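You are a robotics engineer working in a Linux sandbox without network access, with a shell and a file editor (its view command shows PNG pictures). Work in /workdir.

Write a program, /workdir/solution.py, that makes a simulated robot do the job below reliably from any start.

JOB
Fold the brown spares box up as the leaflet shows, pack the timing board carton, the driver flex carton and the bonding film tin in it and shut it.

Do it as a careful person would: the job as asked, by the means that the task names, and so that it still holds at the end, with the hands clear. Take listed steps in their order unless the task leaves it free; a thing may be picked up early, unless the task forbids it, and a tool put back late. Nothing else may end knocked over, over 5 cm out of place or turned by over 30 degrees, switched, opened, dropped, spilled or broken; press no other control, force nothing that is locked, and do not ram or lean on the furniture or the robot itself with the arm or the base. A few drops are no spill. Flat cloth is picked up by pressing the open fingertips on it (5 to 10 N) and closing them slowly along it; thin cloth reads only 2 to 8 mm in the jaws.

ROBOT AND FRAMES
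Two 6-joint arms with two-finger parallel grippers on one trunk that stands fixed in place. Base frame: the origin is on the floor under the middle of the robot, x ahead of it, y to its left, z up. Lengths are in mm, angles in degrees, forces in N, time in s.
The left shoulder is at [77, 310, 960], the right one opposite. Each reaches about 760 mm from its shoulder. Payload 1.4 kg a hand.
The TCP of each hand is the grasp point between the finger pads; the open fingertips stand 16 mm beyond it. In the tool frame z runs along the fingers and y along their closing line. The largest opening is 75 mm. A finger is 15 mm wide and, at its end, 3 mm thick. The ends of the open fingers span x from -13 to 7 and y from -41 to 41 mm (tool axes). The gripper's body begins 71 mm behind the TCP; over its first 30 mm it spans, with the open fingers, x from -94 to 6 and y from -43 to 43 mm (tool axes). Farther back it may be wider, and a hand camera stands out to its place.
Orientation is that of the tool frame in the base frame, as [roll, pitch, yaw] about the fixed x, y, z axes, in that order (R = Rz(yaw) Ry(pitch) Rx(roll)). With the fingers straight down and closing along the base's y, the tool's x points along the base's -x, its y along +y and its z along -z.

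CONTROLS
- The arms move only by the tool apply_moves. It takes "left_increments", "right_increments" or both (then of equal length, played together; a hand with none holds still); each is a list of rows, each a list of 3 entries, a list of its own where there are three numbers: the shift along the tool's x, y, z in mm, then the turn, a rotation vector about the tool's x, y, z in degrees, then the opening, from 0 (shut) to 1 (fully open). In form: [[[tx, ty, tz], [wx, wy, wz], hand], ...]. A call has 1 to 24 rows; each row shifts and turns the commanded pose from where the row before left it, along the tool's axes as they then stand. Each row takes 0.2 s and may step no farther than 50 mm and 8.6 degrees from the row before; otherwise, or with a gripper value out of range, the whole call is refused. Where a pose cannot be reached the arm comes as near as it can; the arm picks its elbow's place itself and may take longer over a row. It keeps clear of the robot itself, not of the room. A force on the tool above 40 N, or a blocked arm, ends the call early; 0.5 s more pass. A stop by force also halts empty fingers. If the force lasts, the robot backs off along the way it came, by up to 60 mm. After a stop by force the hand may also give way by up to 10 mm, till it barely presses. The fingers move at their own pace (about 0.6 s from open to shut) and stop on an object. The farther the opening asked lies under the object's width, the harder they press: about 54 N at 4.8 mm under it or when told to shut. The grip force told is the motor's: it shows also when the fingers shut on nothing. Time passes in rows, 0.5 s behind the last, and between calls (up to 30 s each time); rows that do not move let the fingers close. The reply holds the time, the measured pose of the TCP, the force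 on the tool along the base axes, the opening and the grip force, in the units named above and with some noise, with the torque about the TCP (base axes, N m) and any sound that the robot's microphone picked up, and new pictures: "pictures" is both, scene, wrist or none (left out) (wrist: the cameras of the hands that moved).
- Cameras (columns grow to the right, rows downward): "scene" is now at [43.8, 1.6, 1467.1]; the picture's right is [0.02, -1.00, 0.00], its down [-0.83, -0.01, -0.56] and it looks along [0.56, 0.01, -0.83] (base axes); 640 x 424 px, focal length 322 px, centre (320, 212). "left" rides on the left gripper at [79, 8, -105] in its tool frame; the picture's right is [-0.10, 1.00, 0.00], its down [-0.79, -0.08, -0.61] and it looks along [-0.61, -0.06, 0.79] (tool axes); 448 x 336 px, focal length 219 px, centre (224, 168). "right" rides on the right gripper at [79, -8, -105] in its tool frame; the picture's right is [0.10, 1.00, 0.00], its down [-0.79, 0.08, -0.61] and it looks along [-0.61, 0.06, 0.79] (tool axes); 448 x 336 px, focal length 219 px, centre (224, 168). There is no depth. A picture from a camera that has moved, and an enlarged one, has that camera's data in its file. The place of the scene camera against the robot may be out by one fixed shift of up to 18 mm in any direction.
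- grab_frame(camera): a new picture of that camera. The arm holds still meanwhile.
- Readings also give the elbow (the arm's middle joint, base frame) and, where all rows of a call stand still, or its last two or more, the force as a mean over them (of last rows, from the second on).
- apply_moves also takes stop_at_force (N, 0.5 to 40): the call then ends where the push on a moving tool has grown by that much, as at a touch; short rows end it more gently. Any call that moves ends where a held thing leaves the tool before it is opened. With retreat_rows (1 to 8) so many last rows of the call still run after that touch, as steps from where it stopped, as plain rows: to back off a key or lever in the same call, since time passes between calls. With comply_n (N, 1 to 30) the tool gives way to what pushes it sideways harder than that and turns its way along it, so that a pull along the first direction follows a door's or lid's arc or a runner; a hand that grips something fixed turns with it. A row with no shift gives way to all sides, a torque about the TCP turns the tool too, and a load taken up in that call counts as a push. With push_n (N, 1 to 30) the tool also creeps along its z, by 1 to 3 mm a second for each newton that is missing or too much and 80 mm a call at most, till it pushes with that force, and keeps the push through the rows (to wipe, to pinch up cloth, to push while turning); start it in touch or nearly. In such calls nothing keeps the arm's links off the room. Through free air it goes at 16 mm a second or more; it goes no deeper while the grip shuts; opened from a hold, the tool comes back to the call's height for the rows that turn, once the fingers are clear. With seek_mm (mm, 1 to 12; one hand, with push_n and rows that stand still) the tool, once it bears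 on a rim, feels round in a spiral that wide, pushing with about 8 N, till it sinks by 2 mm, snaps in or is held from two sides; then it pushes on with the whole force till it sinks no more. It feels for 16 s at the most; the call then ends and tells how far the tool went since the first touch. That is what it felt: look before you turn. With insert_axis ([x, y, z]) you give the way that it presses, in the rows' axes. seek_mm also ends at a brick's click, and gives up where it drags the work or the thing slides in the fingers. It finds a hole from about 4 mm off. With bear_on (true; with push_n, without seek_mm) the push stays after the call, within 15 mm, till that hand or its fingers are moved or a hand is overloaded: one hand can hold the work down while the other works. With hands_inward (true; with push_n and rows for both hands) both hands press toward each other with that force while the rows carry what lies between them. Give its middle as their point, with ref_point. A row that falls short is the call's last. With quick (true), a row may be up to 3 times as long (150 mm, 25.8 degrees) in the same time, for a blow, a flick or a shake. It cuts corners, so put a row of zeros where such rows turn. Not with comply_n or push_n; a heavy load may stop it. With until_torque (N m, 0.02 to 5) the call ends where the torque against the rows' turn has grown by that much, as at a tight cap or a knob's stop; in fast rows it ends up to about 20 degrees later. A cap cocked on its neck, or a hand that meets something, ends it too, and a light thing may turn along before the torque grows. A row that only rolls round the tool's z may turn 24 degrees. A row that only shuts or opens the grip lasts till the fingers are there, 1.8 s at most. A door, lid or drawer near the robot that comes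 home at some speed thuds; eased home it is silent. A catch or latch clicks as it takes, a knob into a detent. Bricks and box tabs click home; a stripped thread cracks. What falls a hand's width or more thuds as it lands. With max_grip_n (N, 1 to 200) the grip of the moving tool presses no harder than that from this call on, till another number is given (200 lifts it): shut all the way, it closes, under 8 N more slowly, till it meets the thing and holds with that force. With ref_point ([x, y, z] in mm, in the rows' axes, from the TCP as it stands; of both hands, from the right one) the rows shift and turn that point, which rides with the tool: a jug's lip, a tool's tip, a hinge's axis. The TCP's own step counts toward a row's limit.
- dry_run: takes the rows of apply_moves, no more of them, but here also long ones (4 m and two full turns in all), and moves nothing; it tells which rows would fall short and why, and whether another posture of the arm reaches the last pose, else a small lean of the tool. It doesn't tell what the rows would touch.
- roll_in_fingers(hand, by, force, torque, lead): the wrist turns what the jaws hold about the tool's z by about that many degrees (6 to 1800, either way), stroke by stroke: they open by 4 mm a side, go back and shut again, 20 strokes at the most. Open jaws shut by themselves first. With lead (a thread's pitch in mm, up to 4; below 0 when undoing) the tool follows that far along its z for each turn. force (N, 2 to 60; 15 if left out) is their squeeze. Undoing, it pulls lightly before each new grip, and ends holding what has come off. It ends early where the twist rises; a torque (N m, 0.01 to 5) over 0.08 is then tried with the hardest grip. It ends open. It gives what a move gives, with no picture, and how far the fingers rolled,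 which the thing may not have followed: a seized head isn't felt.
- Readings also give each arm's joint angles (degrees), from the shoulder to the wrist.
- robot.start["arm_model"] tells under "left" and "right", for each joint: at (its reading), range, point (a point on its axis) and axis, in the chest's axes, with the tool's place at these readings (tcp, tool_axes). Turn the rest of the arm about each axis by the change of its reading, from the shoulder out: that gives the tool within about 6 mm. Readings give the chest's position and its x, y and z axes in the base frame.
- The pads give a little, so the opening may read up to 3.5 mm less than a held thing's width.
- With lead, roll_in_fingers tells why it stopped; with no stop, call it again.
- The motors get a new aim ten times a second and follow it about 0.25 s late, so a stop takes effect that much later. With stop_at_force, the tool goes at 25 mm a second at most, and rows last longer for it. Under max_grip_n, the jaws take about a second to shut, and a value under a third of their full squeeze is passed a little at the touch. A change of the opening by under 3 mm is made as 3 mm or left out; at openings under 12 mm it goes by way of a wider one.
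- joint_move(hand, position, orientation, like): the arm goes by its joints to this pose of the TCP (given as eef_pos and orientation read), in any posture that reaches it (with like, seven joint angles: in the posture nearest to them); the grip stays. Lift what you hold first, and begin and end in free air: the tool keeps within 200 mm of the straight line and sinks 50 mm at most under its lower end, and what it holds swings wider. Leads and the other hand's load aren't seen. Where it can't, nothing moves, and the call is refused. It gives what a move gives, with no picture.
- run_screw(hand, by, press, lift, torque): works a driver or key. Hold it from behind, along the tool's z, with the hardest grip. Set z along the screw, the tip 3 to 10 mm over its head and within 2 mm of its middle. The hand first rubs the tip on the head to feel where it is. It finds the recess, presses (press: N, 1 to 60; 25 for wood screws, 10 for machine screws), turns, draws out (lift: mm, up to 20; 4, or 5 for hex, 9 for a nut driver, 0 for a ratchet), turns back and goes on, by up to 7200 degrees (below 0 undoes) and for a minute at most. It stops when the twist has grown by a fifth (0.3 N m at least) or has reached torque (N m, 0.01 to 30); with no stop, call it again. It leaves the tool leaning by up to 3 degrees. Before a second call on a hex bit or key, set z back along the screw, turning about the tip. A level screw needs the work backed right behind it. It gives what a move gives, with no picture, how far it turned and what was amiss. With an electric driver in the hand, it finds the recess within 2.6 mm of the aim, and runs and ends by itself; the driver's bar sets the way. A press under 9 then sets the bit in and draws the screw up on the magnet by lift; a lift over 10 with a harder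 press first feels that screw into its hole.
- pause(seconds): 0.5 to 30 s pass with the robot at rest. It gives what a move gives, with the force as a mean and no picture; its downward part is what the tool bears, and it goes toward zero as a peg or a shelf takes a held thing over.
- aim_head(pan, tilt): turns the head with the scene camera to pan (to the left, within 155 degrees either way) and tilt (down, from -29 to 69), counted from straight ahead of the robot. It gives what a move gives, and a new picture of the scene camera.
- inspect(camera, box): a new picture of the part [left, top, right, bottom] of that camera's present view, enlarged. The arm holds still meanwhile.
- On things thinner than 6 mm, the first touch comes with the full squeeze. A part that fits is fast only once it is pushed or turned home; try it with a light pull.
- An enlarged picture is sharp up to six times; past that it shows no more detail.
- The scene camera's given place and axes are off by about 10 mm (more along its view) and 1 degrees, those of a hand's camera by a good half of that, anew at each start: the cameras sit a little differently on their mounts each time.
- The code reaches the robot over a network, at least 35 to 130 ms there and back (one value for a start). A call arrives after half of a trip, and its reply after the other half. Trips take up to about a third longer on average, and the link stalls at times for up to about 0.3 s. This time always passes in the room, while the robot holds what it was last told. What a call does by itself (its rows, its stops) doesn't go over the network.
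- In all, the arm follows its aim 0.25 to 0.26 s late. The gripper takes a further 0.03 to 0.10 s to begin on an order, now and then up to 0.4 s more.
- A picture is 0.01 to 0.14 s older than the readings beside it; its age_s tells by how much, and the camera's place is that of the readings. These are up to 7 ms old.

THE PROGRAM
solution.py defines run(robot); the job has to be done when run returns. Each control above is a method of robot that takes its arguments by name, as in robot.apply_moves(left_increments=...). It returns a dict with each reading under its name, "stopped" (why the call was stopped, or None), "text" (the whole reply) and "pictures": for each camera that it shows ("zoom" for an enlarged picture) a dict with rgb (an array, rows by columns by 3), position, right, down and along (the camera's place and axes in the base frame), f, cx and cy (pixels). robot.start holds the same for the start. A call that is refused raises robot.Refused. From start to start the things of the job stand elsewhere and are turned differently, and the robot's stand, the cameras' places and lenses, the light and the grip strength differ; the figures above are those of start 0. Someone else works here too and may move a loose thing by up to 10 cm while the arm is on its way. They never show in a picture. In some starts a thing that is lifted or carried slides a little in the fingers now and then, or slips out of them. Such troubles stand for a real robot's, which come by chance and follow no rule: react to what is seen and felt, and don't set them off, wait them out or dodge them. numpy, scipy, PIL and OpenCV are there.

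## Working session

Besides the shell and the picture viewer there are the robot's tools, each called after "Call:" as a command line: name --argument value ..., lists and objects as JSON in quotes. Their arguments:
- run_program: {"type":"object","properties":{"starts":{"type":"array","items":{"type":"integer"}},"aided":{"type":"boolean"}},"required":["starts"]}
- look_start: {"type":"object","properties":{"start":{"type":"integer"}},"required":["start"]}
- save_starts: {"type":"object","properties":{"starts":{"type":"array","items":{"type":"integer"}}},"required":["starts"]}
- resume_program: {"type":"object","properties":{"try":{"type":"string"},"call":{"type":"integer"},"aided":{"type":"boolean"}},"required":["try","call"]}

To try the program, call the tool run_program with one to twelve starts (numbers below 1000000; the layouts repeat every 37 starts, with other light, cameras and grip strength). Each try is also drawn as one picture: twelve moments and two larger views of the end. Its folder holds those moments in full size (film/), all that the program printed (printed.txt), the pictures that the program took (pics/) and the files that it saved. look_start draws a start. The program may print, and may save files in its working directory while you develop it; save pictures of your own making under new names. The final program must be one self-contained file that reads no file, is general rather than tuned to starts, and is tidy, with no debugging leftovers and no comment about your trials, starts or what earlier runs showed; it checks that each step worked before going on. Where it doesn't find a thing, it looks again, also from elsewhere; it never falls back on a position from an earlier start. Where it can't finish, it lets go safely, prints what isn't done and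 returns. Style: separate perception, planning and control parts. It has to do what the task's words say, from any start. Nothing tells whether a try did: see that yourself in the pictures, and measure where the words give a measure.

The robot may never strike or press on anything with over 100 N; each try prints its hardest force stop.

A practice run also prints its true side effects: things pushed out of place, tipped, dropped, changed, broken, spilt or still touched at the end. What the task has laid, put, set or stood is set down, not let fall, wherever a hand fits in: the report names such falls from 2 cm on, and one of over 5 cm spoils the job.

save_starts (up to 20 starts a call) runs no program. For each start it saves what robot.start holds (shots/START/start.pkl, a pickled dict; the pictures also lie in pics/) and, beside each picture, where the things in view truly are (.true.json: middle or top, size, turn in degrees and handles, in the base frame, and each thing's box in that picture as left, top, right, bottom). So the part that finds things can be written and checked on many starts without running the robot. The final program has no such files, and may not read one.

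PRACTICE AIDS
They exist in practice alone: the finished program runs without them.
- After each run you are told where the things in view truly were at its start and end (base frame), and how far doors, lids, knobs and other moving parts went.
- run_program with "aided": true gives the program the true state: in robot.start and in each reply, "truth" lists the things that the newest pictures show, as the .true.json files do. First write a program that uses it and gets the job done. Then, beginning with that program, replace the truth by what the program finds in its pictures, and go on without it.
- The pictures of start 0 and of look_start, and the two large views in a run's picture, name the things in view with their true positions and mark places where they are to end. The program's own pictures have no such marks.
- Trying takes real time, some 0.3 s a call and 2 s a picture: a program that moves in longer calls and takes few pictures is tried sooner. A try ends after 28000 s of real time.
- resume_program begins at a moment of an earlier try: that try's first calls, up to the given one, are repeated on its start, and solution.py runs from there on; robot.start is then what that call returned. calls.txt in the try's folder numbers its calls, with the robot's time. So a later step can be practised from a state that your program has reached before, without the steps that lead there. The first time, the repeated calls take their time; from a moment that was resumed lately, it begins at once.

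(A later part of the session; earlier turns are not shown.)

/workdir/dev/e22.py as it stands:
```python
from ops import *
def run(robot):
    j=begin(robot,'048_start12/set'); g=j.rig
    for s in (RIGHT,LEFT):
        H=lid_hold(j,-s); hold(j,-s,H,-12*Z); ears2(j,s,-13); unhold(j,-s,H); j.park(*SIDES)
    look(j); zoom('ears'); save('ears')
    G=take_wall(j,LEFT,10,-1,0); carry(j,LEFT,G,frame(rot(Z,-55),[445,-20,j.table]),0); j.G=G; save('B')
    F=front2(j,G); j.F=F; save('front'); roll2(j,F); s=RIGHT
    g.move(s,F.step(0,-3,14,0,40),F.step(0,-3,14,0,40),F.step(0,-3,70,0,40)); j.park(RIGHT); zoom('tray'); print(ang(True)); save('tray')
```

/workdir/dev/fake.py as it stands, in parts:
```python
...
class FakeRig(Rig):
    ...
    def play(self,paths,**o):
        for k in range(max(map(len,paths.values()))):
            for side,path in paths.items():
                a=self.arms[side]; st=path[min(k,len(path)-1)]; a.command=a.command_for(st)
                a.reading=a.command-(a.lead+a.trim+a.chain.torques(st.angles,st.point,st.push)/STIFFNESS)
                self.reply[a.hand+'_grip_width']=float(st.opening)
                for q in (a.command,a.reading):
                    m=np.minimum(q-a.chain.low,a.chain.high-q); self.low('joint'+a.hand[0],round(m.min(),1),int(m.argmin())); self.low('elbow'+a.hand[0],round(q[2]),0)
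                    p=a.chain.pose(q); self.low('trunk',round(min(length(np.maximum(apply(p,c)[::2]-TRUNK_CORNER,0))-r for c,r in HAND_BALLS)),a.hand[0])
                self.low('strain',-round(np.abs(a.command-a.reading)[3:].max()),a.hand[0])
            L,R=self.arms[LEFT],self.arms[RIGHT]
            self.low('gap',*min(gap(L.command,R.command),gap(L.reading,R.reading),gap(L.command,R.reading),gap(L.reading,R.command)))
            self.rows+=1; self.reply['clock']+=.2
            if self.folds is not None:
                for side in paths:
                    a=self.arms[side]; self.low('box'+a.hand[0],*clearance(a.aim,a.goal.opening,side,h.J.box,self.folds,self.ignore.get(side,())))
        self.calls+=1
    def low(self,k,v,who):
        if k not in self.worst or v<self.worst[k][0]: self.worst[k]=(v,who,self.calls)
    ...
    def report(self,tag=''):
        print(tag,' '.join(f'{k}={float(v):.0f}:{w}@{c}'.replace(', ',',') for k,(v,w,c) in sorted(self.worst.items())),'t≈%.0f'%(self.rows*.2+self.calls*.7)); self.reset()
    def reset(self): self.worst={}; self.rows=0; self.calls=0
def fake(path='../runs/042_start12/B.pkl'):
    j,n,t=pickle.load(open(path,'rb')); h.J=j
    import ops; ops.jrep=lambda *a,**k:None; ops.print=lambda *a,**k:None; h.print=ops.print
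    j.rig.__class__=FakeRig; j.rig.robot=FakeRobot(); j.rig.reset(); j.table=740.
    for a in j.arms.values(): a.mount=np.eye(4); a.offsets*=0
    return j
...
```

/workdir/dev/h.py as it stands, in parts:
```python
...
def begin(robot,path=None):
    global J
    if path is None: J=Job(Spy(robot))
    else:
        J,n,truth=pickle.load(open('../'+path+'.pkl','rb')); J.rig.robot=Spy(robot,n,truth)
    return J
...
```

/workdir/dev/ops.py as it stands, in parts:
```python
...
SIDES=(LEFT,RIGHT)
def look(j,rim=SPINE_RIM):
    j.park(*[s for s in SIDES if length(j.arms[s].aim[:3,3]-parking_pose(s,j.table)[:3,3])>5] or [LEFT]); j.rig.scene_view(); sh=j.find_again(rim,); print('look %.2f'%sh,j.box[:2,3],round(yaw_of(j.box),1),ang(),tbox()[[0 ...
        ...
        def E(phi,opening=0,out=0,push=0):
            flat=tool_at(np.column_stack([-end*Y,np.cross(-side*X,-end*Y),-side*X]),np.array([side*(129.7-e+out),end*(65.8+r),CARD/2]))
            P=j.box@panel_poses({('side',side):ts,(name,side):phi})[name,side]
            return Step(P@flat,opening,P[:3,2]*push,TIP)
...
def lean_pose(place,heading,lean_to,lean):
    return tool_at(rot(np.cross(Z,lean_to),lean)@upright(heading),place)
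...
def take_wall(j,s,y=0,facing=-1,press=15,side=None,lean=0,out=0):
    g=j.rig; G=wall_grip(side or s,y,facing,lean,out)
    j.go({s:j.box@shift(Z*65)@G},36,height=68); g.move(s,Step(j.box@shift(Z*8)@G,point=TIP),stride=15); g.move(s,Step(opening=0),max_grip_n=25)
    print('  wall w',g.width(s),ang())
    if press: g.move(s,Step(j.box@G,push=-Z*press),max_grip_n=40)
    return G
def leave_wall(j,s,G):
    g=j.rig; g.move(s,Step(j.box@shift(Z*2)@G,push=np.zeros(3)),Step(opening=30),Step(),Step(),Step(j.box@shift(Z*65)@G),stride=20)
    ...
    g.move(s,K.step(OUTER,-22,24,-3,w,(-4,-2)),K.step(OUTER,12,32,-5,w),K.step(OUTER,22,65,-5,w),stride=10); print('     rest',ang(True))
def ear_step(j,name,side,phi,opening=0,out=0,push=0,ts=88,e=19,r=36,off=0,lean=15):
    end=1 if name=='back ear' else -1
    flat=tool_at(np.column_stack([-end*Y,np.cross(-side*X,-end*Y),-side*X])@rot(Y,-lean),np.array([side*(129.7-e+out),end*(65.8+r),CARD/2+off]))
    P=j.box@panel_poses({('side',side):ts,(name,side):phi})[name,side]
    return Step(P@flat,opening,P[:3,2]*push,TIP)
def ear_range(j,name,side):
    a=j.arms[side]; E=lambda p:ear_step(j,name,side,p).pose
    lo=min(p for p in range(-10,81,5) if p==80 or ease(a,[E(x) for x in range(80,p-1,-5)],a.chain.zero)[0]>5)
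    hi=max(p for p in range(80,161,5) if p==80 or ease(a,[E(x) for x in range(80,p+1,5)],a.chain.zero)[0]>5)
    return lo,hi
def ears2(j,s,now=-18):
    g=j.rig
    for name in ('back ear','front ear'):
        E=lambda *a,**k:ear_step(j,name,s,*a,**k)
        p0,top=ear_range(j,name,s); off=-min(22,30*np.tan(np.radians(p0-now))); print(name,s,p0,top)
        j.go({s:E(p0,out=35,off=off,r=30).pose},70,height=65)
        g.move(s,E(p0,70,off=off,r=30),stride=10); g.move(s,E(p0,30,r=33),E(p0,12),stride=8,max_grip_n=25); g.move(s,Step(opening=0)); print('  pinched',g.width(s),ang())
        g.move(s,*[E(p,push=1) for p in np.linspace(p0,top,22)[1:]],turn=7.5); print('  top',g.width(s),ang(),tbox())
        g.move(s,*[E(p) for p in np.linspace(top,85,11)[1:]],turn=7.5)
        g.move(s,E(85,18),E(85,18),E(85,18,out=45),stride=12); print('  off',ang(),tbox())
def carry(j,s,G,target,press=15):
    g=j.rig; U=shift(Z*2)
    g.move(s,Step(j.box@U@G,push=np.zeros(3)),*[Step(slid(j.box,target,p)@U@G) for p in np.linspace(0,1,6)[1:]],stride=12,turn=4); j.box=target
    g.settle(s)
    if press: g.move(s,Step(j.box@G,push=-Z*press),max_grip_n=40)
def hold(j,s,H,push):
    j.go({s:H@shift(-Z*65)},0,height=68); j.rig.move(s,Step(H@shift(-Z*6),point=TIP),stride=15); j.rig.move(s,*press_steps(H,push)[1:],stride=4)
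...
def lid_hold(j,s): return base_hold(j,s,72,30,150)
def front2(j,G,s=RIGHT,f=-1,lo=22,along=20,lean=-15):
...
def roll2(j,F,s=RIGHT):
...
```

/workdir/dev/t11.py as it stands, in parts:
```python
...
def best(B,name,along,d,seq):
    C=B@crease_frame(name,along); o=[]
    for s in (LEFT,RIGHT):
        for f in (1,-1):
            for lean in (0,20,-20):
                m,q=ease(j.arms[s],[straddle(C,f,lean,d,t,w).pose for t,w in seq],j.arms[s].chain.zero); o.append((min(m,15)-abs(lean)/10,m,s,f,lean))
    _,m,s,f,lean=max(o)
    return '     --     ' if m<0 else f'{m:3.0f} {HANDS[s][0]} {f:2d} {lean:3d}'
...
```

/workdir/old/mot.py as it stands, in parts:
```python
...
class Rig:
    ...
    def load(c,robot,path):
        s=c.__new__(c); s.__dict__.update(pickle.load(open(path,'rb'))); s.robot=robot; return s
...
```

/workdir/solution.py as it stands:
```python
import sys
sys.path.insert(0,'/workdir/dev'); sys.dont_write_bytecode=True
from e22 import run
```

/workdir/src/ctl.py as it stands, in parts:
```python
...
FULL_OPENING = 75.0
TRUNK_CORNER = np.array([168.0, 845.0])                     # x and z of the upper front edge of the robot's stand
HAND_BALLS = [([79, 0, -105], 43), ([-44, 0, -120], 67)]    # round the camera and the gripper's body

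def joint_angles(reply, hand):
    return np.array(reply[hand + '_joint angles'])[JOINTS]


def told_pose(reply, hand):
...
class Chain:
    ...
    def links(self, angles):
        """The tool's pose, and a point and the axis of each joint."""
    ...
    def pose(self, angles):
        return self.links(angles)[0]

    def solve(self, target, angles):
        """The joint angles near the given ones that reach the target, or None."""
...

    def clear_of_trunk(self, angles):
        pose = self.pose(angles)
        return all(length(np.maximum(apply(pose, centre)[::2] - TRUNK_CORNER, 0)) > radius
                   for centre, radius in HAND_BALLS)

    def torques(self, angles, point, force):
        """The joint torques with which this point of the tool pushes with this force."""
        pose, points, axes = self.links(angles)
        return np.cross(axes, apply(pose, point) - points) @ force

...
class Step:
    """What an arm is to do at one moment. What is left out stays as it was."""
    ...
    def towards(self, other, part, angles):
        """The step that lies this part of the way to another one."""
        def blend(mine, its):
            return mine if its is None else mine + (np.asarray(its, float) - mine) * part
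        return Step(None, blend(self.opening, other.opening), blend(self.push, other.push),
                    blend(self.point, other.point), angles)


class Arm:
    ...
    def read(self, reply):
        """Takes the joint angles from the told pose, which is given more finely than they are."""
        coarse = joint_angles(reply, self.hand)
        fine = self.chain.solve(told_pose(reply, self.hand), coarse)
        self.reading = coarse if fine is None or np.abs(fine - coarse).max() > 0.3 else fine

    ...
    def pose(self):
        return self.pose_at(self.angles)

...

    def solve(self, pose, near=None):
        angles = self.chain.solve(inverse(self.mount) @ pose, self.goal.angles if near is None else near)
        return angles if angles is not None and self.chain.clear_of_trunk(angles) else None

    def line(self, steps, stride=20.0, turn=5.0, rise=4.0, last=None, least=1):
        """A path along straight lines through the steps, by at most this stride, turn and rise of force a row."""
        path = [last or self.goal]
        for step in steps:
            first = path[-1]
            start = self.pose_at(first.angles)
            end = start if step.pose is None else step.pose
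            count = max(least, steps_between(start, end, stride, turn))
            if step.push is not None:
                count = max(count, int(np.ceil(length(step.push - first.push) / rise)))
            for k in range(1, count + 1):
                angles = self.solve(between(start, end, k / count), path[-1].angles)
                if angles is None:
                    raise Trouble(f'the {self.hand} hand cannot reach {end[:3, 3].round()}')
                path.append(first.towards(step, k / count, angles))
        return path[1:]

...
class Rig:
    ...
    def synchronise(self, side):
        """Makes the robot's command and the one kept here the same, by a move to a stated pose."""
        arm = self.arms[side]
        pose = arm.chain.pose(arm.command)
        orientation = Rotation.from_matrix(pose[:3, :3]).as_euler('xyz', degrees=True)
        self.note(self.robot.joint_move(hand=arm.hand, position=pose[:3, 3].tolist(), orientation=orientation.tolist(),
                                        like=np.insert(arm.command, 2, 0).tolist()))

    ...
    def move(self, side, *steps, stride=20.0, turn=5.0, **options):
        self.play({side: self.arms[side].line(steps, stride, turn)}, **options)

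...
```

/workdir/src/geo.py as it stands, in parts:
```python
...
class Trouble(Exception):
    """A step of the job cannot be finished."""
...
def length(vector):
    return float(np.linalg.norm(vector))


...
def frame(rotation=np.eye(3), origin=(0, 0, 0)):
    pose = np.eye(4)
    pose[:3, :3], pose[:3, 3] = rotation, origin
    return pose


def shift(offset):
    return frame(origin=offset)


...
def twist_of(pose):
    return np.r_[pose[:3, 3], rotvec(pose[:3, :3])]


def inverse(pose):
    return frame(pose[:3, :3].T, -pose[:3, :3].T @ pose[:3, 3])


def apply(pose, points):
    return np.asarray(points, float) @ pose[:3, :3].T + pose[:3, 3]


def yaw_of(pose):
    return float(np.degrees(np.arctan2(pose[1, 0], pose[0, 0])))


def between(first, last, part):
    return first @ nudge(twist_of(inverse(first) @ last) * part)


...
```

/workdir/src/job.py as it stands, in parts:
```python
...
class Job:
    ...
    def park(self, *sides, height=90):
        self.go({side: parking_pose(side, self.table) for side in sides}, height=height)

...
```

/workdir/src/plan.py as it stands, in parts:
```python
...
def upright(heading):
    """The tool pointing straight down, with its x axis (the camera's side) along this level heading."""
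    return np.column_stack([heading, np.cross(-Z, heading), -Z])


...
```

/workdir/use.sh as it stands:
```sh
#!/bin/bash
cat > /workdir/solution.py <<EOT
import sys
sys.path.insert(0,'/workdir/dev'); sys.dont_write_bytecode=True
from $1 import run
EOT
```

Call:
resume_program --try "048_start12" --call 134 --aided true

```text
start 12: the program crashed; ended at 261 s after 13 calls; force stops 0; side effects: spares lid is still touched; picture: runs/049_start12/film.png
truly, at the start (base frame, mm): brown spares box middle [407.0, 56.0, 741.0], turned -94.0 degrees; timing board carton middle [461.0, 271.0, 749.0], turned -92.0 degrees; brown spares box inside top [408.0, 56.0, 743.0], turned -94.0 degrees; driver flex carton middle [341.0, -255.0, 749.0], turned -70.0 degrees; bonding film tin middle [511.0, -257.0, 749.0], turned -98.0 degrees; brown spares box front wall middle [315.0, 63.0, 741.0], turned to -0.0 degrees (shut 90.0, open 0.0); brown spares box wall top middle [289.0, 65.0, 741.0], turned to -0.0 degrees (shut 90.0, open 0.0); brown spares box inner wall middle [264.0, 66.0, 741.0], turned to 0.0 degrees (shut 90.0, open 0.0); brown spares box left front ear middle [321.0, 172.0, 741.0], turned to -0.0 degrees (shut 90.0, open 0.0); brown spares box left side middle [415.0, 165.0, 741.0], turned to 0.0 degrees (shut 90.0, open 0.0); brown spares box right front ear middle [304.0, -46.0, 741.0], turned to -0.0 degrees (shut 90.0, open 0.0); brown spares box right side middle [398.0, -53.0, 741.0], turned to 0.0 degrees (shut 90.0, open 0.0); brown spares box back wall middle [498.0, 49.0, 741.0], turned to -0.0 degrees (shut 90.0, open 0.0); brown spares box left back ear middle [506.0, 158.0, 741.0], turned to 0.0 degrees (shut 90.0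, open 0.0); brown spares box right back ear middle [489.0, -60.0, 741.0], turned to 0.0 degrees (shut 90.0, open 0.0); brown spares box lid middle [584.0, 43.0, 741.0], turned to 0.0 degrees (shut 90.0, open 0.0)
truly, at the end (base frame, mm): brown spares box middle [356.0, -3.0, 742.0], turned -90.0 degrees; timing board carton middle [461.0, 271.0, 749.0], turned -92.0 degrees; brown spares box inside top [357.0, -3.0, 743.0], turned -90.0 degrees; driver flex carton middle [341.0, -255.0, 749.0], turned -70.0 degrees; bonding film tin middle [511.0, -257.0, 749.0], turned -98.0 degrees; brown spares box right front ear middle [262.0, -98.0, 763.0], turned to -11.8 degrees (shut 90.0, open 0.0); brown spares box left lid wing middle [537.0, 96.0, 742.0], turned to 0.3 degrees (shut 90.0, open 0.0); brown spares box left back ear middle [446.0, 90.0, 764.0], turned to -12.9 degrees (shut 90.0, open 0.0); brown spares box lid middle [534.0, -3.0, 741.0], turned to 0.8 degrees (shut 90.0, open 0.0); brown spares box back wall middle [448.0, -3.0, 742.0], turned to -1.0 degrees (shut 90.0, open 0.0); brown spares box right side middle [356.0, -92.0, 764.0], turned to 84.0 degrees (shut 90.0, open 0.0); brown spares box front wall middle [264.0, -3.0, 742.0], turned to 0.5 degrees (shut 90.0, open 0.0); brown spares box wall top middle [238.0, -3.0, 742.0], turned to -0.1 degrees (shut 90.0, open 0.0); brown spares box inner wall middle [213.0, -3.0, 742.0], turned to -0.0 degrees (shut 90.0, open 0.0); brown spares box lid flap middle [616.0, -3.0, 742.0], turned to 0.0 degrees (shut 90.0, open 0.0); brown spares box left side middle [356.0, 84.0, 764.0], turned to 88.0 degrees (shut 90.0, open 0.0)
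truly, parts that move: brown spares box front wall turns from 90 (shut) to 0 (open) degrees: -0 at the start, -0 to 0.5 on the way, 0.5 at the end; brown spares box wall top turns from 90 (shut) to 0 (open) degrees: -0 at the start, -0.1 to -0 on the way, -0.1 at the end; brown spares box inner wall turns from 90 (shut) to 0 (open) degrees: 0 at the start, 0 to 0 on the way, -0 at the end; brown spares box left front ear turns from 90 (shut) to 0 (open) degrees: -0 at the start, -27.8 to -0 on the way, -13 at the end; brown spares box left side turns from 90 (shut) to 0 (open) degrees: 0 at the start, 0 to 148.2 on the way, 88 at the end; brown spares box right front ear turns from 90 (shut) to 0 (open) degrees: -0 at the start, -26.3 to -0 on the way, -11.8 at the end; brown spares box right side turns from 90 (shut) to 0 (open) degrees: 0 at the start, 0 to 147.4 on the way, 84 at the end; brown spares box back wall turns from 90 (shut) to 0 (open) degrees: -0 at the start, -2.1 to 0.1 on the way, -1 at the end
back ear 1 -10 145
  pinched 2.4 Lfear=-13 Lside=88 Rfear=-12 Rside=88 Lbear=-13 Rbear=-11
  top 2.4 b=-2 Rbear=145 lid=2 [356.  -3. 742. -90.   1.]
  off Rside=84 b=-1 Rbear=74 lid=1 [356.  -3. 742. -90.   0.]
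front ear 1 20 160
Traceback (most recent call last):
  File "/workdir/dev/e22.py", line 5, in run
    H=lid_hold(j,-s); hold(j,-s,H,-12*Z); ears2(j,s,-13); unhold(j,-s,H); j.park(*SIDES)
                                          ~~~~~^^^^^^^^^
  File "/workdir/dev/ops.py", line 158, in ears2
    g.move(s,E(p0,70,off=off,r=30),stride=10); g.move(s,E(p0,30,r=33),E(p0,12),stride=8,max_grip_n=25); g.move(s,Step(opening=0)); print('  pinched',g.width(s),ang())
    ~~~~~~^^^^^^^^^^^^^^^^^^^^^^^^^^^^^^^^^^^
  File "/workdir/src/ctl.py", line 278, in move
    self.play({side: self.arms[side].line(steps, stride, turn)}, **options)
    ~~~~~~~~~^^^^^^^^^^^^^^^^^^^^^^^^^^^^^^^^^^^^^^^^^^^^^^^^^^^^^^^^^^^^^^
  File "/workdir/src/ctl.py", line 275, in play
    raise Trouble('a move was stopped: ' + (reply['stopped'] or 'out of reach'))
geo.Trouble: a move was stopped: out of reach
```

```bash
cd /workdir; grep -n -i "reach" runs/049*/text.txt | cut -c1-400; grep -v "left q" runs/049*/log.txt | cut -c1-170 | tail -22
```

```text
263:right hand out of reach, approached as far as the arm can: row 3 (row 3: the arm would meet the robot's body; short by 5.0 mm and 0.0 degrees)
136 apply_moves t=233.0 rows=4 Lfear=-13 Lside=88 Rfear=-12 Rside=88 Lbear=-13 Rbear=-12
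137 apply_moves t=234.8 rows=6 Lfear=-13 Lside=88 Rfear=-12 Rside=88 Lbear=-13 Rbear=-12
138 apply_moves t=239.2 rows=16 Lfear=-13 Lside=88 Rfear=-12 Rside=88 Lbear=-13 Rbear=-12
    right q[27.4 37.2 92.  35.4 95.2 36.3] strain[ 0.1  1.   0.5 -0.6  0.7  0.2] F[ 0.2  1.  -0.6] w69.6
139 apply_moves t=240.6 rows=4 Lfear=-13 Lside=88 Rfear=-12 Rside=88 Lbear=-13 Rbear=-12
    right q[27.5 40.9 94.8 29.1 95.3 36.4] strain[ 0.2  1.   0.2 -0.5  0.6  0.3] F[ 1.  -0.1 -1. ] w69.6
140 apply_moves t=243.0 rows=2 Lfear=-13 Lside=88 Rfear=-12 Rside=88 Lbear=-13 Rbear=-12
    right q[26.7 42.4 92.4 30.6 95.5 35.7] strain[-0.1  0.6 -0.3 -0.1 -0.1 -0.3] F[-0.1 -0.5 -0.8] w26.4
141 apply_moves t=245.3 rows=1 Lfear=-13 Lside=88 Rfear=-12 Rside=88 Lbear=-13 Rbear=-11
    right q[26.8 42.5 92.3 30.  95.2 35.9] strain[-0.2  0.5 -0.2  0.5  0.2 -0.5] F[ 1.5  0.6 -1.6] w2.4
142 apply_moves t=250.4 rows=22 Lfear=-13 Lside=88 Rfear=-12 Rside=88 b=-2 Lbear=-13 Rbear=145 lid=2
    right q[  33.7   38.7   97.9   45.    72.4 -112.7] strain[-0.2 -0.6  0.3  2.5  0.7 -0. ] F[-3.  -2.2  1.2] w2.4
143 apply_moves t=253.0 rows=10 Lfear=-13 Lside=88 Rfear=-12 Rside=88 b=-1 Lbear=-13 Rbear=85 lid=1
    right q[ 33.1  41.4  93.4  31.8  74.9 -51.2] strain[-0.2  0.8 -0.4 -0.4  0.2  0.7] F[-0.2  0.6 -0.3] w2.4
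144 apply_moves t=255.1 rows=6 Lfear=-13 Lside=88 Rfear=-12 Rside=84 b=-1 Lbear=-13 Rbear=74 lid=1
    right q[ 32.8  36.8  90.   40.2  74.7 -51.3] strain[-0.2 -1.1 -0.4  0.4  0.1 -0.4] F[-1.9 -1.1  1.2] w18.3
145 apply_moves t=259.1 rows=14 Lfear=-13 Lside=88 Rfear=-12 Rside=84 b=-1 Lbear=-13 Rbear=74 lid=1
    right q[  45.5   12.4  129.3   40.9   72.5 -116.1] strain[ 0.3  0.9  0.3 -0.4 -0.4 -0.4] F[-0.   0.1 -1.2] w70.5
146 apply_moves t=260.4 rows=4 Lfear=-13 Lside=88 Rfear=-12 Rside=84 b=-1 Lbear=-13 Rbear=74 lid=1
    right q[  45.9   16.   131.4   35.4   72.4 -115.6] strain[ 0.1  3.1  1.  -3.5 -0.4  0.2] F[-0.2  1.2 -0.5] w70.5
147 joint_move t=261.2 rows=0 Lfear=-13 Lside=88 Rfear=-12 Rside=84 b=-1 Lbear=-13 Rbear=74 lid=1
    right q[  45.8   16.   131.3   35.5   72.5 -115.7] strain[ 0.1  0.   0.  -0.1 -0.1  0.1] F[ 0.1  0.4 -0.5] w70.5
```

```bash
cd /workdir; cat > dev/t15.py <<'E'
from fake import *
j=fake(); g=j.rig; a=j.arms[RIGHT]
for q in ([45.8,16,131.3,35.5,72.5,-115.7],[46,19.1,132.4,31.9,72,-115.4],[54,6.2,137.9,32.1,86.9,-116.7],[54.5,13.6,140.9,22.3,87.3,-116]):
    p,pts,ax=a.chain.links(np.array(q)); print(pts[3:].ravel(),p[:3,3],np.array([length(np.maximum(apply(p,c)[::2]-TRUNK_CORNER,0))-r for c,r in HAND_BALLS]),apply(p,HAND_BALLS[1][0]),apply(p,[[-94,43,-71],[-94,-43,-71]]).ravel())
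E
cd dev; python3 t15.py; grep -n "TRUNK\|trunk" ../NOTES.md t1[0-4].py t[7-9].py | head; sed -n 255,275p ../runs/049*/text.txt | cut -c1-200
```

```text
[ 252.1 -102.4 1040.   277.2  -76.7  964.2  240.8  -98.8  932.5] [248.3 -88.9 794.9] [137.2  37.1] [238.1 -96.9 922. ] [ 166.1 -113.7  886.2  194.9  -33.   893.6]
[ 251.7 -101.5 1022.8  276.1  -76.2  946.6  239.4  -98.5  915.4] [244.9 -88.9 777.7] [133.   24.1] [236.5 -96.6 905. ] [ 164.  -113.4  870.3  193.1  -32.7  877. ]
[ 201.5 -105.2 1059.2  227.6  -69.3  988.   204.2  -98.3  950.2] [247.  -94.1 818.8] [132.3  33.9] [204.1 -97.3 939.2] [ 147.7 -127.5  887.7  161.4  -42.9  894.9]
[ 200.3 -103.3 1021.3  225.7  -67.7  949.7  202.5  -97.3  912.2] [245.1 -95.  780.8] [117.5  -1.1] [202.4 -96.5 901.2] [ 145.8 -127.1  850.2  159.9  -42.5  856.3]
right_eef_pos: [248.0, -88.5, 794.8]
right_orientation: [-174.8, 17.0, -18.2]
right_contact_force: [0.2, -1.2, 0.5]
right_moment: [-0.01, 0.01, 0.01]
right_grip_width: 70.5
right_grip_force: 0.0
right_joint angles: [45.9, 16.0, 0.0, 131.4, 35.4, 72.4, -115.6]
right_elbow: [125.1, -233.0, 1213.9]
right hand out of reach, approached as far as the arm can: row 3 (row 3: the arm would meet the robot's body; short by 5.0 mm and 0.0 degrees)
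right joints allow a turn about the tool's z of: [240.0, 0.0]
chest position: [-0.1, 0.1, 959.9]
chest axes: [[1.0, 0.0, 0.0002], [0.0, 1.0, 0.0], [-0.0002, 0.0, 1.0]]
head pan, tilt: [-6.8, 61.0
--- 147
clock: 261.2
left_eef_pos: [506.0, 77.4, 755.4]
left_orientation: [-151.3, -0.2, 177.9]
left_contact_force: [0.9, -1.1, 9.9]
left_moment: [-0.1, 0.0, 0.01]
left_grip_width: 0.0
left_grip_force: 45.9
```

View /workdir/runs/049_start12/film.png

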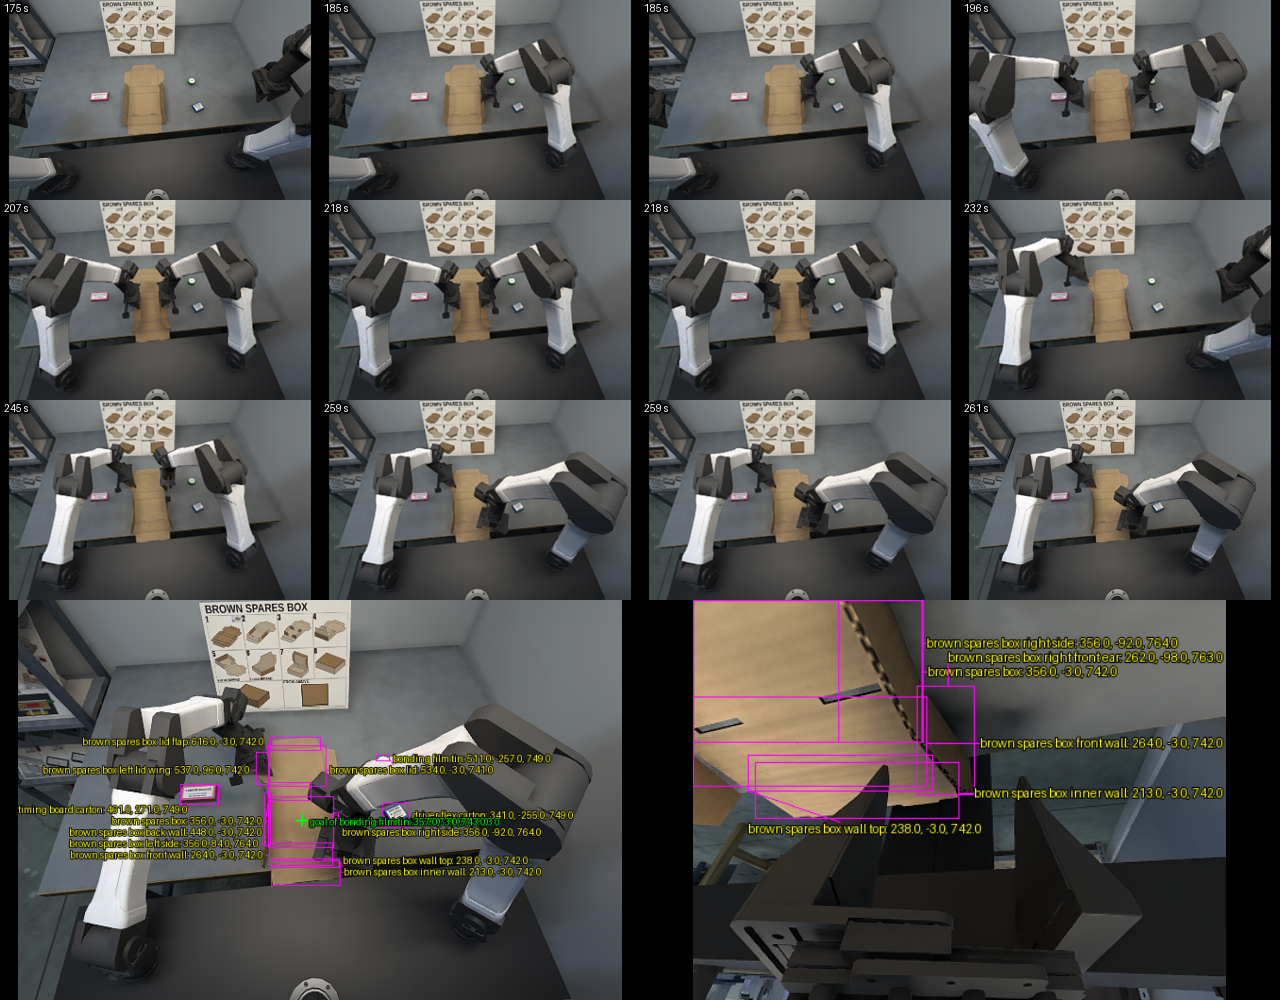

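```bash
cd /workdir; cat > dev/e23.py <<'E'
from ops import *
import re
def run(robot):
    j=begin(robot,'048_start12/set'); g=j.rig; rng=np.random.default_rng(1); out=[]; R=j.arms[RIGHT]
    j.go({RIGHT:frame(upright(-X),[330,-120,1000])})
    for w in (75,0,40):
        g.move(RIGHT,Step(opening=w),Step(),Step(),Step()); g.synchronise(RIGHT); n=0
        while n<(170 if w!=40 else 60):
            T=lean_pose(np.array([rng.uniform(170,300),rng.uniform(-160,-20),930]),rot(Z,rng.uniform(110,350))@X,rot(Z,rng.uniform(0,360))@X,rng.uniform(0,35))
            poses=[shift([0,0,-z])@T for z in np.linspace(0,189,22)]
            c=R.chain.pose(R.command); q=R.command; ok=True
            for p in [between(c,T,k/6) for k in range(1,7)]+poses:
                q=R.chain.solve(p,q)
                if q is None or np.minimum(q-R.chain.low,R.chain.high-q).min()<3: ok=False; break
            if not ok: continue
            allp=[c]+poses; tw=[twist_of(inverse(a)@b) for a,b in zip(allp,allp[1:])]
            r=g.robot.robot.dry_run(right_increments=[[t[:3].tolist(),t[3:].tolist(),w/75] for t in tw])
            out.append((w,poses,r['text'])); n+=1
    pickle.dump(out,open('probe.pkl','wb'))
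    for k in (0,1,2): print(out[k][2][:300])
E
./use.sh e23
```

```text
(no output)
```

Call:
resume_program --try "048_start12" --call 134

```text
start 12: the program ran to its end; ended at 293 s after 407 calls; force stops 0; side effects: none; picture: runs/050_start12/film.png
truly, at the start (base frame, mm): brown spares box middle [407.0, 56.0, 741.0], turned -94.0 degrees; timing board carton middle [461.0, 271.0, 749.0], turned -92.0 degrees; brown spares box inside top [408.0, 56.0, 743.0], turned -94.0 degrees; driver flex carton middle [341.0, -255.0, 749.0], turned -70.0 degrees; bonding film tin middle [511.0, -257.0, 749.0], turned -98.0 degrees; brown spares box front wall middle [315.0, 63.0, 741.0], turned to -0.0 degrees (shut 90.0, open 0.0); brown spares box wall top middle [289.0, 65.0, 741.0], turned to -0.0 degrees (shut 90.0, open 0.0); brown spares box inner wall middle [264.0, 66.0, 741.0], turned to 0.0 degrees (shut 90.0, open 0.0); brown spares box left front ear middle [321.0, 172.0, 741.0], turned to -0.0 degrees (shut 90.0, open 0.0); brown spares box left side middle [415.0, 165.0, 741.0], turned to 0.0 degrees (shut 90.0, open 0.0); brown spares box right front ear middle [304.0, -46.0, 741.0], turned to -0.0 degrees (shut 90.0, open 0.0); brown spares box right side middle [398.0, -53.0, 741.0], turned to 0.0 degrees (shut 90.0, open 0.0); brown spares box back wall middle [498.0, 49.0, 741.0], turned to -0.0 degrees (shut 90.0, open 0.0); brown spares box left back ear middle [506.0, 158.0, 741.0], turned to 0.0 degrees (shut 90.0, open 0.0); brown spares box right back ear middle [489.0, -60.0, 741.0], turned to 0.0 degrees (shut 90.0, open 0.0); brown spares box lid middle [584.0, 43.0, 741.0], turned to 0.0 degrees (shut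 90.0, open 0.0)
truly, at the end (base frame, mm): brown spares box middle [356.0, -3.0, 742.0], turned -90.0 degrees; timing board carton middle [461.0, 271.0, 749.0], turned -92.0 degrees; brown spares box inside top [358.0, -3.0, 743.0], turned -90.0 degrees; driver flex carton middle [341.0, -255.0, 749.0], turned -70.0 degrees; bonding film tin middle [511.0, -257.0, 749.0], turned -98.0 degrees; brown spares box right side middle [356.0, -90.0, 764.0], turned to 87.5 degrees (shut 90.0, open 0.0); brown spares box right front ear middle [262.0, -96.0, 764.0], turned to -11.8 degrees (shut 90.0, open 0.0); brown spares box right back ear middle [446.0, -96.0, 764.0], turned to -12.2 degrees (shut 90.0, open 0.0); brown spares box front wall middle [264.0, -3.0, 742.0], turned to 0.0 degrees (shut 90.0, open 0.0); brown spares box wall top middle [238.0, -3.0, 742.0], turned to -0.1 degrees (shut 90.0, open 0.0); brown spares box inner wall middle [213.0, -3.0, 741.0], turned to -0.0 degrees (shut 90.0, open 0.0); brown spares box back wall middle [448.0, -3.0, 741.0], turned to -0.0 degrees (shut 90.0, open 0.0); brown spares box left side middle [356.0, 84.0, 764.0], turned to 88.1 degrees (shut 90.0, open 0.0); brown spares box left front ear middle [262.0, 91.0, 764.0], turned to -13.0 degrees (shut 90.0, open 0.0); brown spares box right lid wing middle [537.0, -102.0, 742.0], turned to 0.1 degrees (shut 90.0, open 0.0); brown spares box left back ear middle [446.0, 90.0, 764.0], turned to -13.0 degrees (shut 90.0, open 0.0)
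truly, parts that move: brown spares box front wall turns from 90 (shut) to 0 (open) degrees: -0 at the start, -0 to -0 on the way, 0 at the end; brown spares box wall top turns from 90 (shut) to 0 (open) degrees: -0 at the start, -0.1 to -0 on the way, -0.1 at the end; brown spares box inner wall turns from 90 (shut) to 0 (open) degrees: 0 at the start, 0 to 0 on the way, -0 at the end; brown spares box left front ear turns from 90 (shut) to 0 (open) degrees: -0 at the start, -13 to -0 on the way, -13 at the end; brown spares box left side turns from 90 (shut) to 0 (open) degrees: 0 at the start, 0 to 88.1 on the way, 88.1 at the end; brown spares box right front ear turns from 90 (shut) to 0 (open) degrees: -0 at the start, -11.8 to -0 on the way, -11.8 at the end; brown spares box right side turns from 90 (shut) to 0 (open) degrees: 0 at the start, 0 to 87.5 on the way, 87.5 at the end; brown spares box back wall turns from 90 (shut) to 0 (open) degrees: -0 at the start, -0 to -0 on the way, -0 at the end
every row is in reach
every row is in reach
every row is in reach
```

```bash
cd /workdir/dev; cat > t16.py <<'E'
from h import *
import re
out=pickle.load(open('../runs/050_start12/probe.pkl','rb'))
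stops=[];free=[]
k=0
for w,poses,t in out:
    m=re.search(r"row (\d+): ([^;]*); short by ([\d.]+) mm",t)
    if not m: free.append((w,poses[-1])); 
    else:
        if k<2: print(t[:250]); k+=1
        r=int(m.group(1))-1
        if 'body' in m.group(2) and r>=1: stops.append((w,shift(Z*min(9,float(m.group(3))))@poses[r]))
print(len(stops),len(free))
def d(P,balls,C=TRUNK_CORNER): return np.array([length(np.maximum(apply(P,c)[::2]-C,0))-r for c,r in balls])
for W in (0,40,75):
    D=np.array([d(P,HAND_BALLS).min() for w,P in stops if w==W]); print(W,len(D),np.percentile(D,[0,10,50,75,90,100]))
pickle.dump((stops,free),open('../tmp/stops.pkl','wb'))
E
python3 t16.py
```

```text
right hand would fall short: row 9, 10, 11, 12, 13, 14, 15, 16, 17, 18, 19, 20, 21, 22 (row 9: the arm would meet the robot's body; short by 3.0 mm and 0.0 degrees; no clear posture reaches the last pose from here)
right hand would fall short: row 10, 11, 12, 13, 14, 15, 16, 17, 18, 19, 20, 21, 22 (row 10: the arm would meet the robot's body; short by 8.0 mm and 0.0 degrees; no clear posture reaches the last pose from here; it does with the tool turned by [2.0,
194 206
0 75 [-30.7 -27.1  13.   28.4  40.7  97.7]
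40 21 [-30.  -23.3  36.7  54.8  75.2  89.5]
75 98 [-30.6 -25.1  55.3  80.2  88.6  95.5]
```

```bash
cd /workdir/dev; cat > t17.py <<'E'
from h import *
stops,free=pickle.load(open('../tmp/stops.pkl','rb'))
def d(P,balls,C=TRUNK_CORNER): return np.array([length(np.maximum(apply(P,c)[::2]-C,0))-r for c,r in balls])
for W in (0,75):
  S=[P for w,P in stops if w==W]; S.sort(key=lambda P:d(P,HAND_BALLS).min())
  for P in S[::5]: print(W,P[:3,3],'hd',round(yaw_of(P)),'z',P[:3,2]*10,d(P,HAND_BALLS))
E
python3 t17.py
```

```text
0 [212.5 -94.7 765.4] hd -178 z [ 1.2 -2.5 -9.6] [-30.7  17.3]
0 [241.5 -96.6 773.5] hd 160 z [ 0.9 -2.6 -9.6] [-27.8  48.5]
0 [201.5 -59.3 788.6] hd -176 z [ 2.9 -3.2 -9. ] [-26.6   9.3]
0 [230.5 -28.6 817.6] hd 149 z [ 5.2 -1.9 -8.3] [-25.7  34.8]
0 [ 245.1 -135.7  796.9] hd -168 z [ 3.4  1.8 -9.2] [-24.   42.5]
0 [ 183.7 -117.4  787.5] hd -166 z [ 0.   4.3 -9. ] [-15.   13.5]
0 [190.8 -87.1 799.3] hd -87 z [-0.7  3.2 -9.5] [ 1.8 19.9]
0 [206.4 -39.5 806. ] hd -112 z [ 1.6 -2.8 -9.5] [33.8  7.8]
0 [195.2 -75.  826.3] hd -121 z [ 3.1 -3.2 -9. ] [42.2 17.4]
0 [255.9 -36.6 813.2] hd -41 z [ 1.9  2.5 -9.5] [100.8  21.9]
0 [ 230.3 -136.8  815. ] hd -40 z [  0.1  -0.1 -10. ] [100.2  26.6]
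0 [222.6 -23.5 832.5] hd -39 z [ 1.4 -1.7 -9.8] [103.5  28.4]
0 [ 187.5 -100.1  816.3] hd -66 z [-3.1  0.1 -9.5] [60.  32.4]
0 [ 177.5 -108.1  840.7] hd -153 z [ 2.1  0.2 -9.8] [39.7 56.7]
0 [192.3 -85.9 842. ] hd -56 z [ 2.1  3.  -9.3] [53.  47.8]
75 [193.8 -67.7 765.3] hd 158 z [-0.1 -3.  -9.5] [-30.6  11.5]
75 [ 235.7 -123.6  764. ] hd -156 z [  0.9   0.2 -10. ] [-27.   38.4]
75 [277.4 -91.8 804.3] hd -179 z [ 3.2 -4.8 -8.2] [-25.   67.5]
75 [210.8 -39.4 825.4] hd 156 z [ 4.2  1.7 -8.9] [ 4.1 39.3]
75 [ 228.  -121.6  831.8] hd -18 z [ 1.  -0.8 -9.9] [116.5  33.7]
75 [ 260.9 -114.6  797.8] hd -27 z [-1.2  1.4 -9.8] [136.7  37. ]
75 [204.5 -59.1 840.7] hd 141 z [ 2.2 -0.2 -9.8] [40.7 61.8]
75 [271.4 -55.4 836.6] hd -30 z [ 2.   3.6 -9.1] [130.9  42.7]
75 [206.2 -24.  874.6] hd -63 z [ 3.8 -3.3 -8.7] [117.7  45.7]
75 [ 236.5 -110.2  856.9] hd -59 z [ 4.   3.1 -8.6] [75.4 51.7]
75 [211.4 -86.5 854.3] hd -14 z [-0.7  4.6 -8.9] [109.7  57.8]
75 [204.2 -34.8 856. ] hd -33 z [ -0.1  -0.  -10. ] [112.   64.2]
75 [ 209.9 -123.1  860. ] hd -71 z [  0.3  -0.4 -10. ] [96.4 67.7]
75 [192.2 -35.1 855.7] hd 148 z [-0.1  1.9 -9.8] [79.3 71.6]
75 [202.1 -82.5 872.5] hd -115 z [ 2.6 -0.  -9.7] [77.2 83.1]
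75 [ 182.5 -155.   880.1] hd 132 z [-1.6  2.7 -9.5] [115.9  81.9]
75 [197.2 -77.2 874. ] hd -119 z [  0.4   0.6 -10. ] [85.2 91.7]
75 [200.5 -52.6 874. ] hd -81 z [ -0.6   0.7 -10. ] [94.4 88.3]
75 [ 195.7 -112.5  882.6] hd -120 z [ 1.7 -1.2 -9.8] [98.9 89.7]
75 [178.2 -51.  887.7] hd 169 z [-1.2  3.6 -9.2] [112.5  92.5]
```

```bash
cd /workdir/dev; cat > t17.py <<'E'
from h import *
stops,free=pickle.load(open('../tmp/stops.pkl','rb'))
W=np.array([w for w,P in stops+free]); P=np.array([P for w,P in stops+free]); ns=len(stops)
def model(v):
    C=v[:2]; D=[]
    for b in v[2:].reshape(-1,5):
        for sg in (1,-1):
            c=np.c_[np.full(len(W),b[0]),sg*(b[1]+b[4]*W/75),np.full(len(W),b[2])]
            p=np.einsum('nij,nj->ni',P[:,:3,:3],c)+P[:,:3,3]; e=p[:,::2]-C
            D.append(np.linalg.norm(np.maximum(e,0),axis=1)+np.minimum(e.max(1),0)-b[3])
    return np.array(D)
def res(v,v0):
    d=model(v).min(0); return np.r_[d[:ns],np.minimum(d[ns:],0),(v-v0)*0.01]
rng=np.random.default_rng(0); best=None
base=np.array([168,845, 79,0,-105,15,0, -44,0,-120,62,0, -44,10,-70,50,37, -10,0,-20,30,37.])
for it in range(25):
    v0=base+np.r_[0,0,rng.normal(0,14,len(base)-2)]*(it>0)
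    f=least_squares(res,v0,args=(base,),loss='soft_l1',f_scale=2,max_nfev=60)
    if best is None or f.cost<best.cost: best=f
v=best.x; print(best.cost,v[:2]); print(v[2:].reshape(-1,5)); D=model(v); d=D.min(0); print(np.percentile(d[:ns],[0,5,25,50,75,95,100]),d[ns:].min(),np.bincount(D.argmin(0)[:ns]//2))
E
python3 t17.py
```

```text
628.3805204644221 [156.7 852.7]
[[  92.3  -14.3 -110.3    8.6   -3.3]
 [ -70.2    4.2  -76.5   44.1  -42.1]
 [ -16.8   -0.   -44.9   40.6   31.8]
 [  -2.8   -1.9    2.6   21.5   37.6]]
[-11.7  -5.2  -1.6   0.2   1.8   4.9  44.4] -3.6382100070813745 [45 35 49 65]
```

```bash
cd /workdir/dev; cat > t17.py <<'E'
from h import *
stops,free=pickle.load(open('../tmp/stops.pkl','rb'))
W=np.array([w for w,P in stops+free]); P=np.array([P for w,P in stops+free]); ns=len(stops)
def model(v):
    C=v[:2]; D=[]; B=v[2:].reshape(-1,5)
    for k,b in enumerate(B):
        for sg in ((1,-1) if k>=2 else (1,)):
            c=np.c_[np.full(len(W),b[0]),sg*(b[1]+(k>=2)*W/2),np.full(len(W),b[2])]
            p=np.einsum('nij,nj->ni',P[:,:3,:3],c)+P[:,:3,3]; e=p[:,::2]-C
            D.append(np.linalg.norm(np.maximum(e,0),axis=1)+np.minimum(e.max(1),0)-b[3])
    return np.array(D)
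def res(v,v0):
    d=model(v).min(0); return np.r_[d[:ns],np.minimum(d[ns:],0),(v-v0)*0.005]
rng=np.random.default_rng(0); best=None
base=np.array([160,850, 79,-8,-105,20,0, -44,0,-120,62,0, -60,10,-70,40,0,  -5,0,0,25,0, -20,0,-50,40,0.])
for it in range(40):
    v0=(base if best is None or it%2 else best.x)+np.r_[0,0,rng.normal(0,12,len(base)-2)]*(it>0)
    f=least_squares(res,v0,args=(base,),loss='soft_l1',f_scale=1,max_nfev=50)
    if best is None or f.cost<best.cost: best=f
v=best.x; print(best.cost,v[:2]); print(v[2:].reshape(-1,5)[:,:4]); D=model(v); d=D.min(0); print(np.percentile(d[:ns],[0,5,25,50,75,95,100]),d[ns:].min(),np.bincount(D.argmin(0)[:ns]))
for i in np.argsort(-d[:ns])[:6]: print(W[i],P[i,:3,3],round(yaw_of(P[i])),P[i,:3,2]*10,round(d[i],1))
E
python3 t17.py
```

```text
316.84166285370685 [158.8 858.6]
[[  81.2   -7.6 -127.6   23.9]
 [  17.5  -55.   -56.5  -11.7]
 [ -71.1   -1.8  -80.7   41.8]
 [ -18.8   -0.   -44.8   34.4]
 [  -2.1   -2.6   -0.3   18.3]]
[-11.   -5.3  -1.2   0.1   1.2   4.3  43.5] -3.244911651205431 [46  6 16 17 23 22 42 22]
0 [ 164.7 -134.5  920.2] -103 [ 4.3  2.2 -8.8] 43.5
0 [206.4 -39.5 806. ] -112 [ 1.6 -2.8 -9.5] 13.1
0 [ 191. -104.  792.] -141 [  0.2   0.1 -10. ] 11.6
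0 [ 183.7 -117.4  787.5] -166 [ 0.   4.3 -9. ] 7.4
75 [ 249.5 -104.9  853.1] -42 [ 3.2  3.5 -8.8] 6.4
75 [204.2 -34.8 856. ] -33 [ -0.1  -0.  -10. ] 6.4
```

```bash
cd /workdir; python3 - <<'E'
s=open('src/ctl.py').read()
a=s.index("TRUNK_CORNER ="); b=s.index("\n\n\ndef joint_angles")
s=s[:a]+'''TRUNK_CORNER = np.array([159.0, 859.0])                     # x and z of the upper front edge of the robot's stand
# The balls that the robot keeps off its stand: their centres in the tool frame, their radii, and which finger they ride on.
BALL_CENTRES = np.array([[81, 0, -127]] + 2 * [[-71, 0, -80], [-19, 0, -45], [-2, 0, 0]], float)
BALL_RADII = np.array([30] + 2 * [48, 40, 24])
BALL_FINGERS = np.array([0, 1, 1, 1, -1, -1, -1])'''+s[b:]
a=s.index("    def clear_of_trunk"); b=s.index("    def torques")
s=s[:a]+'''    def trunk_margin(self, angles, opening):
        centres = apply(self.pose(angles), BALL_CENTRES + np.outer(BALL_FINGERS, Y * opening / 2))
        return (np.linalg.norm(np.maximum(centres[:, ::2] - TRUNK_CORNER, 0), axis=1) - BALL_RADII).min()

'''+s[b:]
s=s.replace('''    def solve(self, pose, near=None):
        angles = self.chain.solve(inverse(self.mount) @ pose, self.goal.angles if near is None else near)
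        return angles if angles is not None and self.chain.clear_of_trunk(angles) else None''','''    def solve(self, pose, near=None, opening=0.0):
        angles = self.chain.solve(inverse(self.mount) @ pose, self.goal.angles if near is None else near)
        return angles if angles is not None and self.chain.trunk_margin(angles, opening) > 0 else None''')
s=s.replace('''                angles = self.solve(between(start, end, k / count), path[-1].angles)
                if angles is None:
                    raise Trouble(f'the {self.hand} hand cannot reach {end[:3, 3].round()}')
                path.append(first.towards(step, k / count, angles))''','''                row = first.towards(step, k / count, None)
                row.angles = self.solve(between(start, end, k / count), path[-1].angles, row.opening)
                if row.angles is None:
                    raise Trouble(f'the {self.hand} hand cannot reach {end[:3, 3].round()}')
                path.append(row)''')
open('src/ctl.py','w').write(s)
s=open('dev/fake.py').read()
s=s.replace("p=a.chain.pose(q); self.low('trunk',round(min(length(np.maximum(apply(p,c)[::2]-TRUNK_CORNER,0))-r for c,r in HAND_BALLS)),a.hand[0])","self.low('trunk',round(a.chain.trunk_margin(q,st.opening)),a.hand[0])")
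open('dev/fake.py','w').write(s)
s=open('dev/ops.py').read()
s=s.replace("off=-min(22,30*np.tan(np.radians(p0-now)))","off=-35*np.tan(np.radians(p0-now))").replace("off=off,r=30).pose},70,","off=off,r=30).pose},46,").replace("E(p0,70,off=off,r=30),stride=10); g.move(s,E(p0,30,r=33)","E(p0,46,off=off,r=30),stride=10); g.move(s,E(p0,24,r=33)").replace("ts=88,e=19","ts=93,e=19")
open('dev/ops.py','w').write(s)
E
cat > dev/t15.py <<'E'
from fake import *
from ops import *
import ops; ops.zoom=lambda *a:0
j=fake(); g=j.rig; a=j.arms[RIGHT]
for x in (345,355,365,380):
  try:
    pose(j,x,0,-90); print(x,[(n,ear_range(j,n,RIGHT)) for n in ('back ear','front ear')])
    j.park(*SIDES); hold(j,LEFT,lid_hold(j,LEFT),-12*Z); g.reset(); ears2(j,RIGHT,-13); g.report('ears')
  except Trouble as e: print(e)
for B in ((425,-20,-55),(405,-20,-55),(425,0,-70),(430,0,-90)):
  try:
    j=fake(); g=j.rig; pose(j,362,0,-90); j.park(*SIDES); g.reset()
    G=take_wall(j,LEFT,10,-1,0); carry(j,LEFT,G,frame(rot(Z,B[2]),[*B[:2],740]),0)
    F=front2(j,G); g.report(str(B)); roll2(j,F); g.report()
  except Trouble as e: print(e)
E
cd dev; python3 t15.py | sed 's/strain[^ ]* //; s/t≈.*//'
```

```text
345 [('back ear', (-10, 145)), ('front ear', (25, 160))]
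the right hand cannot reach [244. -98. 782.]
355 [('back ear', (-10, 145)), ('front ear', (20, 160))]
ears elbowr=80:0@6 gap=89:(1,1)@4 jointr=4:5@8 trunk=0:r@8 
365 [('back ear', (-10, 145)), ('front ear', (20, 160))]
ears elbowr=77:0@6 gap=90:(1,1)@4 jointr=3:5@8 trunk=10:r@8 
380 [('back ear', (-10, 145)), ('front ear', (25, 160))]
ears elbowr=71:0@6 gap=90:(1,1)@4 jointr=6:5@8 trunk=21:r@8 
(425, -20, -55) elbowl=88:0@0 elbowr=106:0@4 gap=70:(1,5)@9 jointl=17:3@0 jointr=17:3@4 trunk=34:r@5 
 elbowr=80:0@4 gap=16:(1,5)@2 jointr=27:3@4 trunk=164:r@6 
(405, -20, -55) elbowl=88:0@0 elbowr=106:0@4 gap=70:(1,5)@9 jointl=17:3@0 jointr=17:3@4 trunk=17:r@5 
 elbowr=87:0@4 gap=16:(1,5)@2 jointr=30:3@4 trunk=145:r@6 
(425, 0, -70) elbowl=81:0@5 elbowr=106:0@4 gap=68:(1,5)@9 jointl=17:3@0 jointr=14:5@4 trunk=18:r@5 
 elbowr=90:0@4 gap=15:(1,5)@2 jointr=19:5@0 trunk=141:r@6 
the right hand cannot reach [240. -19. 796.]
```

```bash
cd /workdir; python3 - <<'E'
s=open('dev/e22.py').read()
s=s.replace("    for s in (RIGHT,LEFT):\n","    G=take_wall(j,LEFT,10,-1,0); carry(j,LEFT,G,frame(rot(Z,-90),[392,0,j.table]),0); leave_wall(j,LEFT,G); look(j)\n    for s in (RIGHT,LEFT):\n")
open('dev/e22.py','w').write(s)
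E
./use.sh e22
```

```text
(no output)
```

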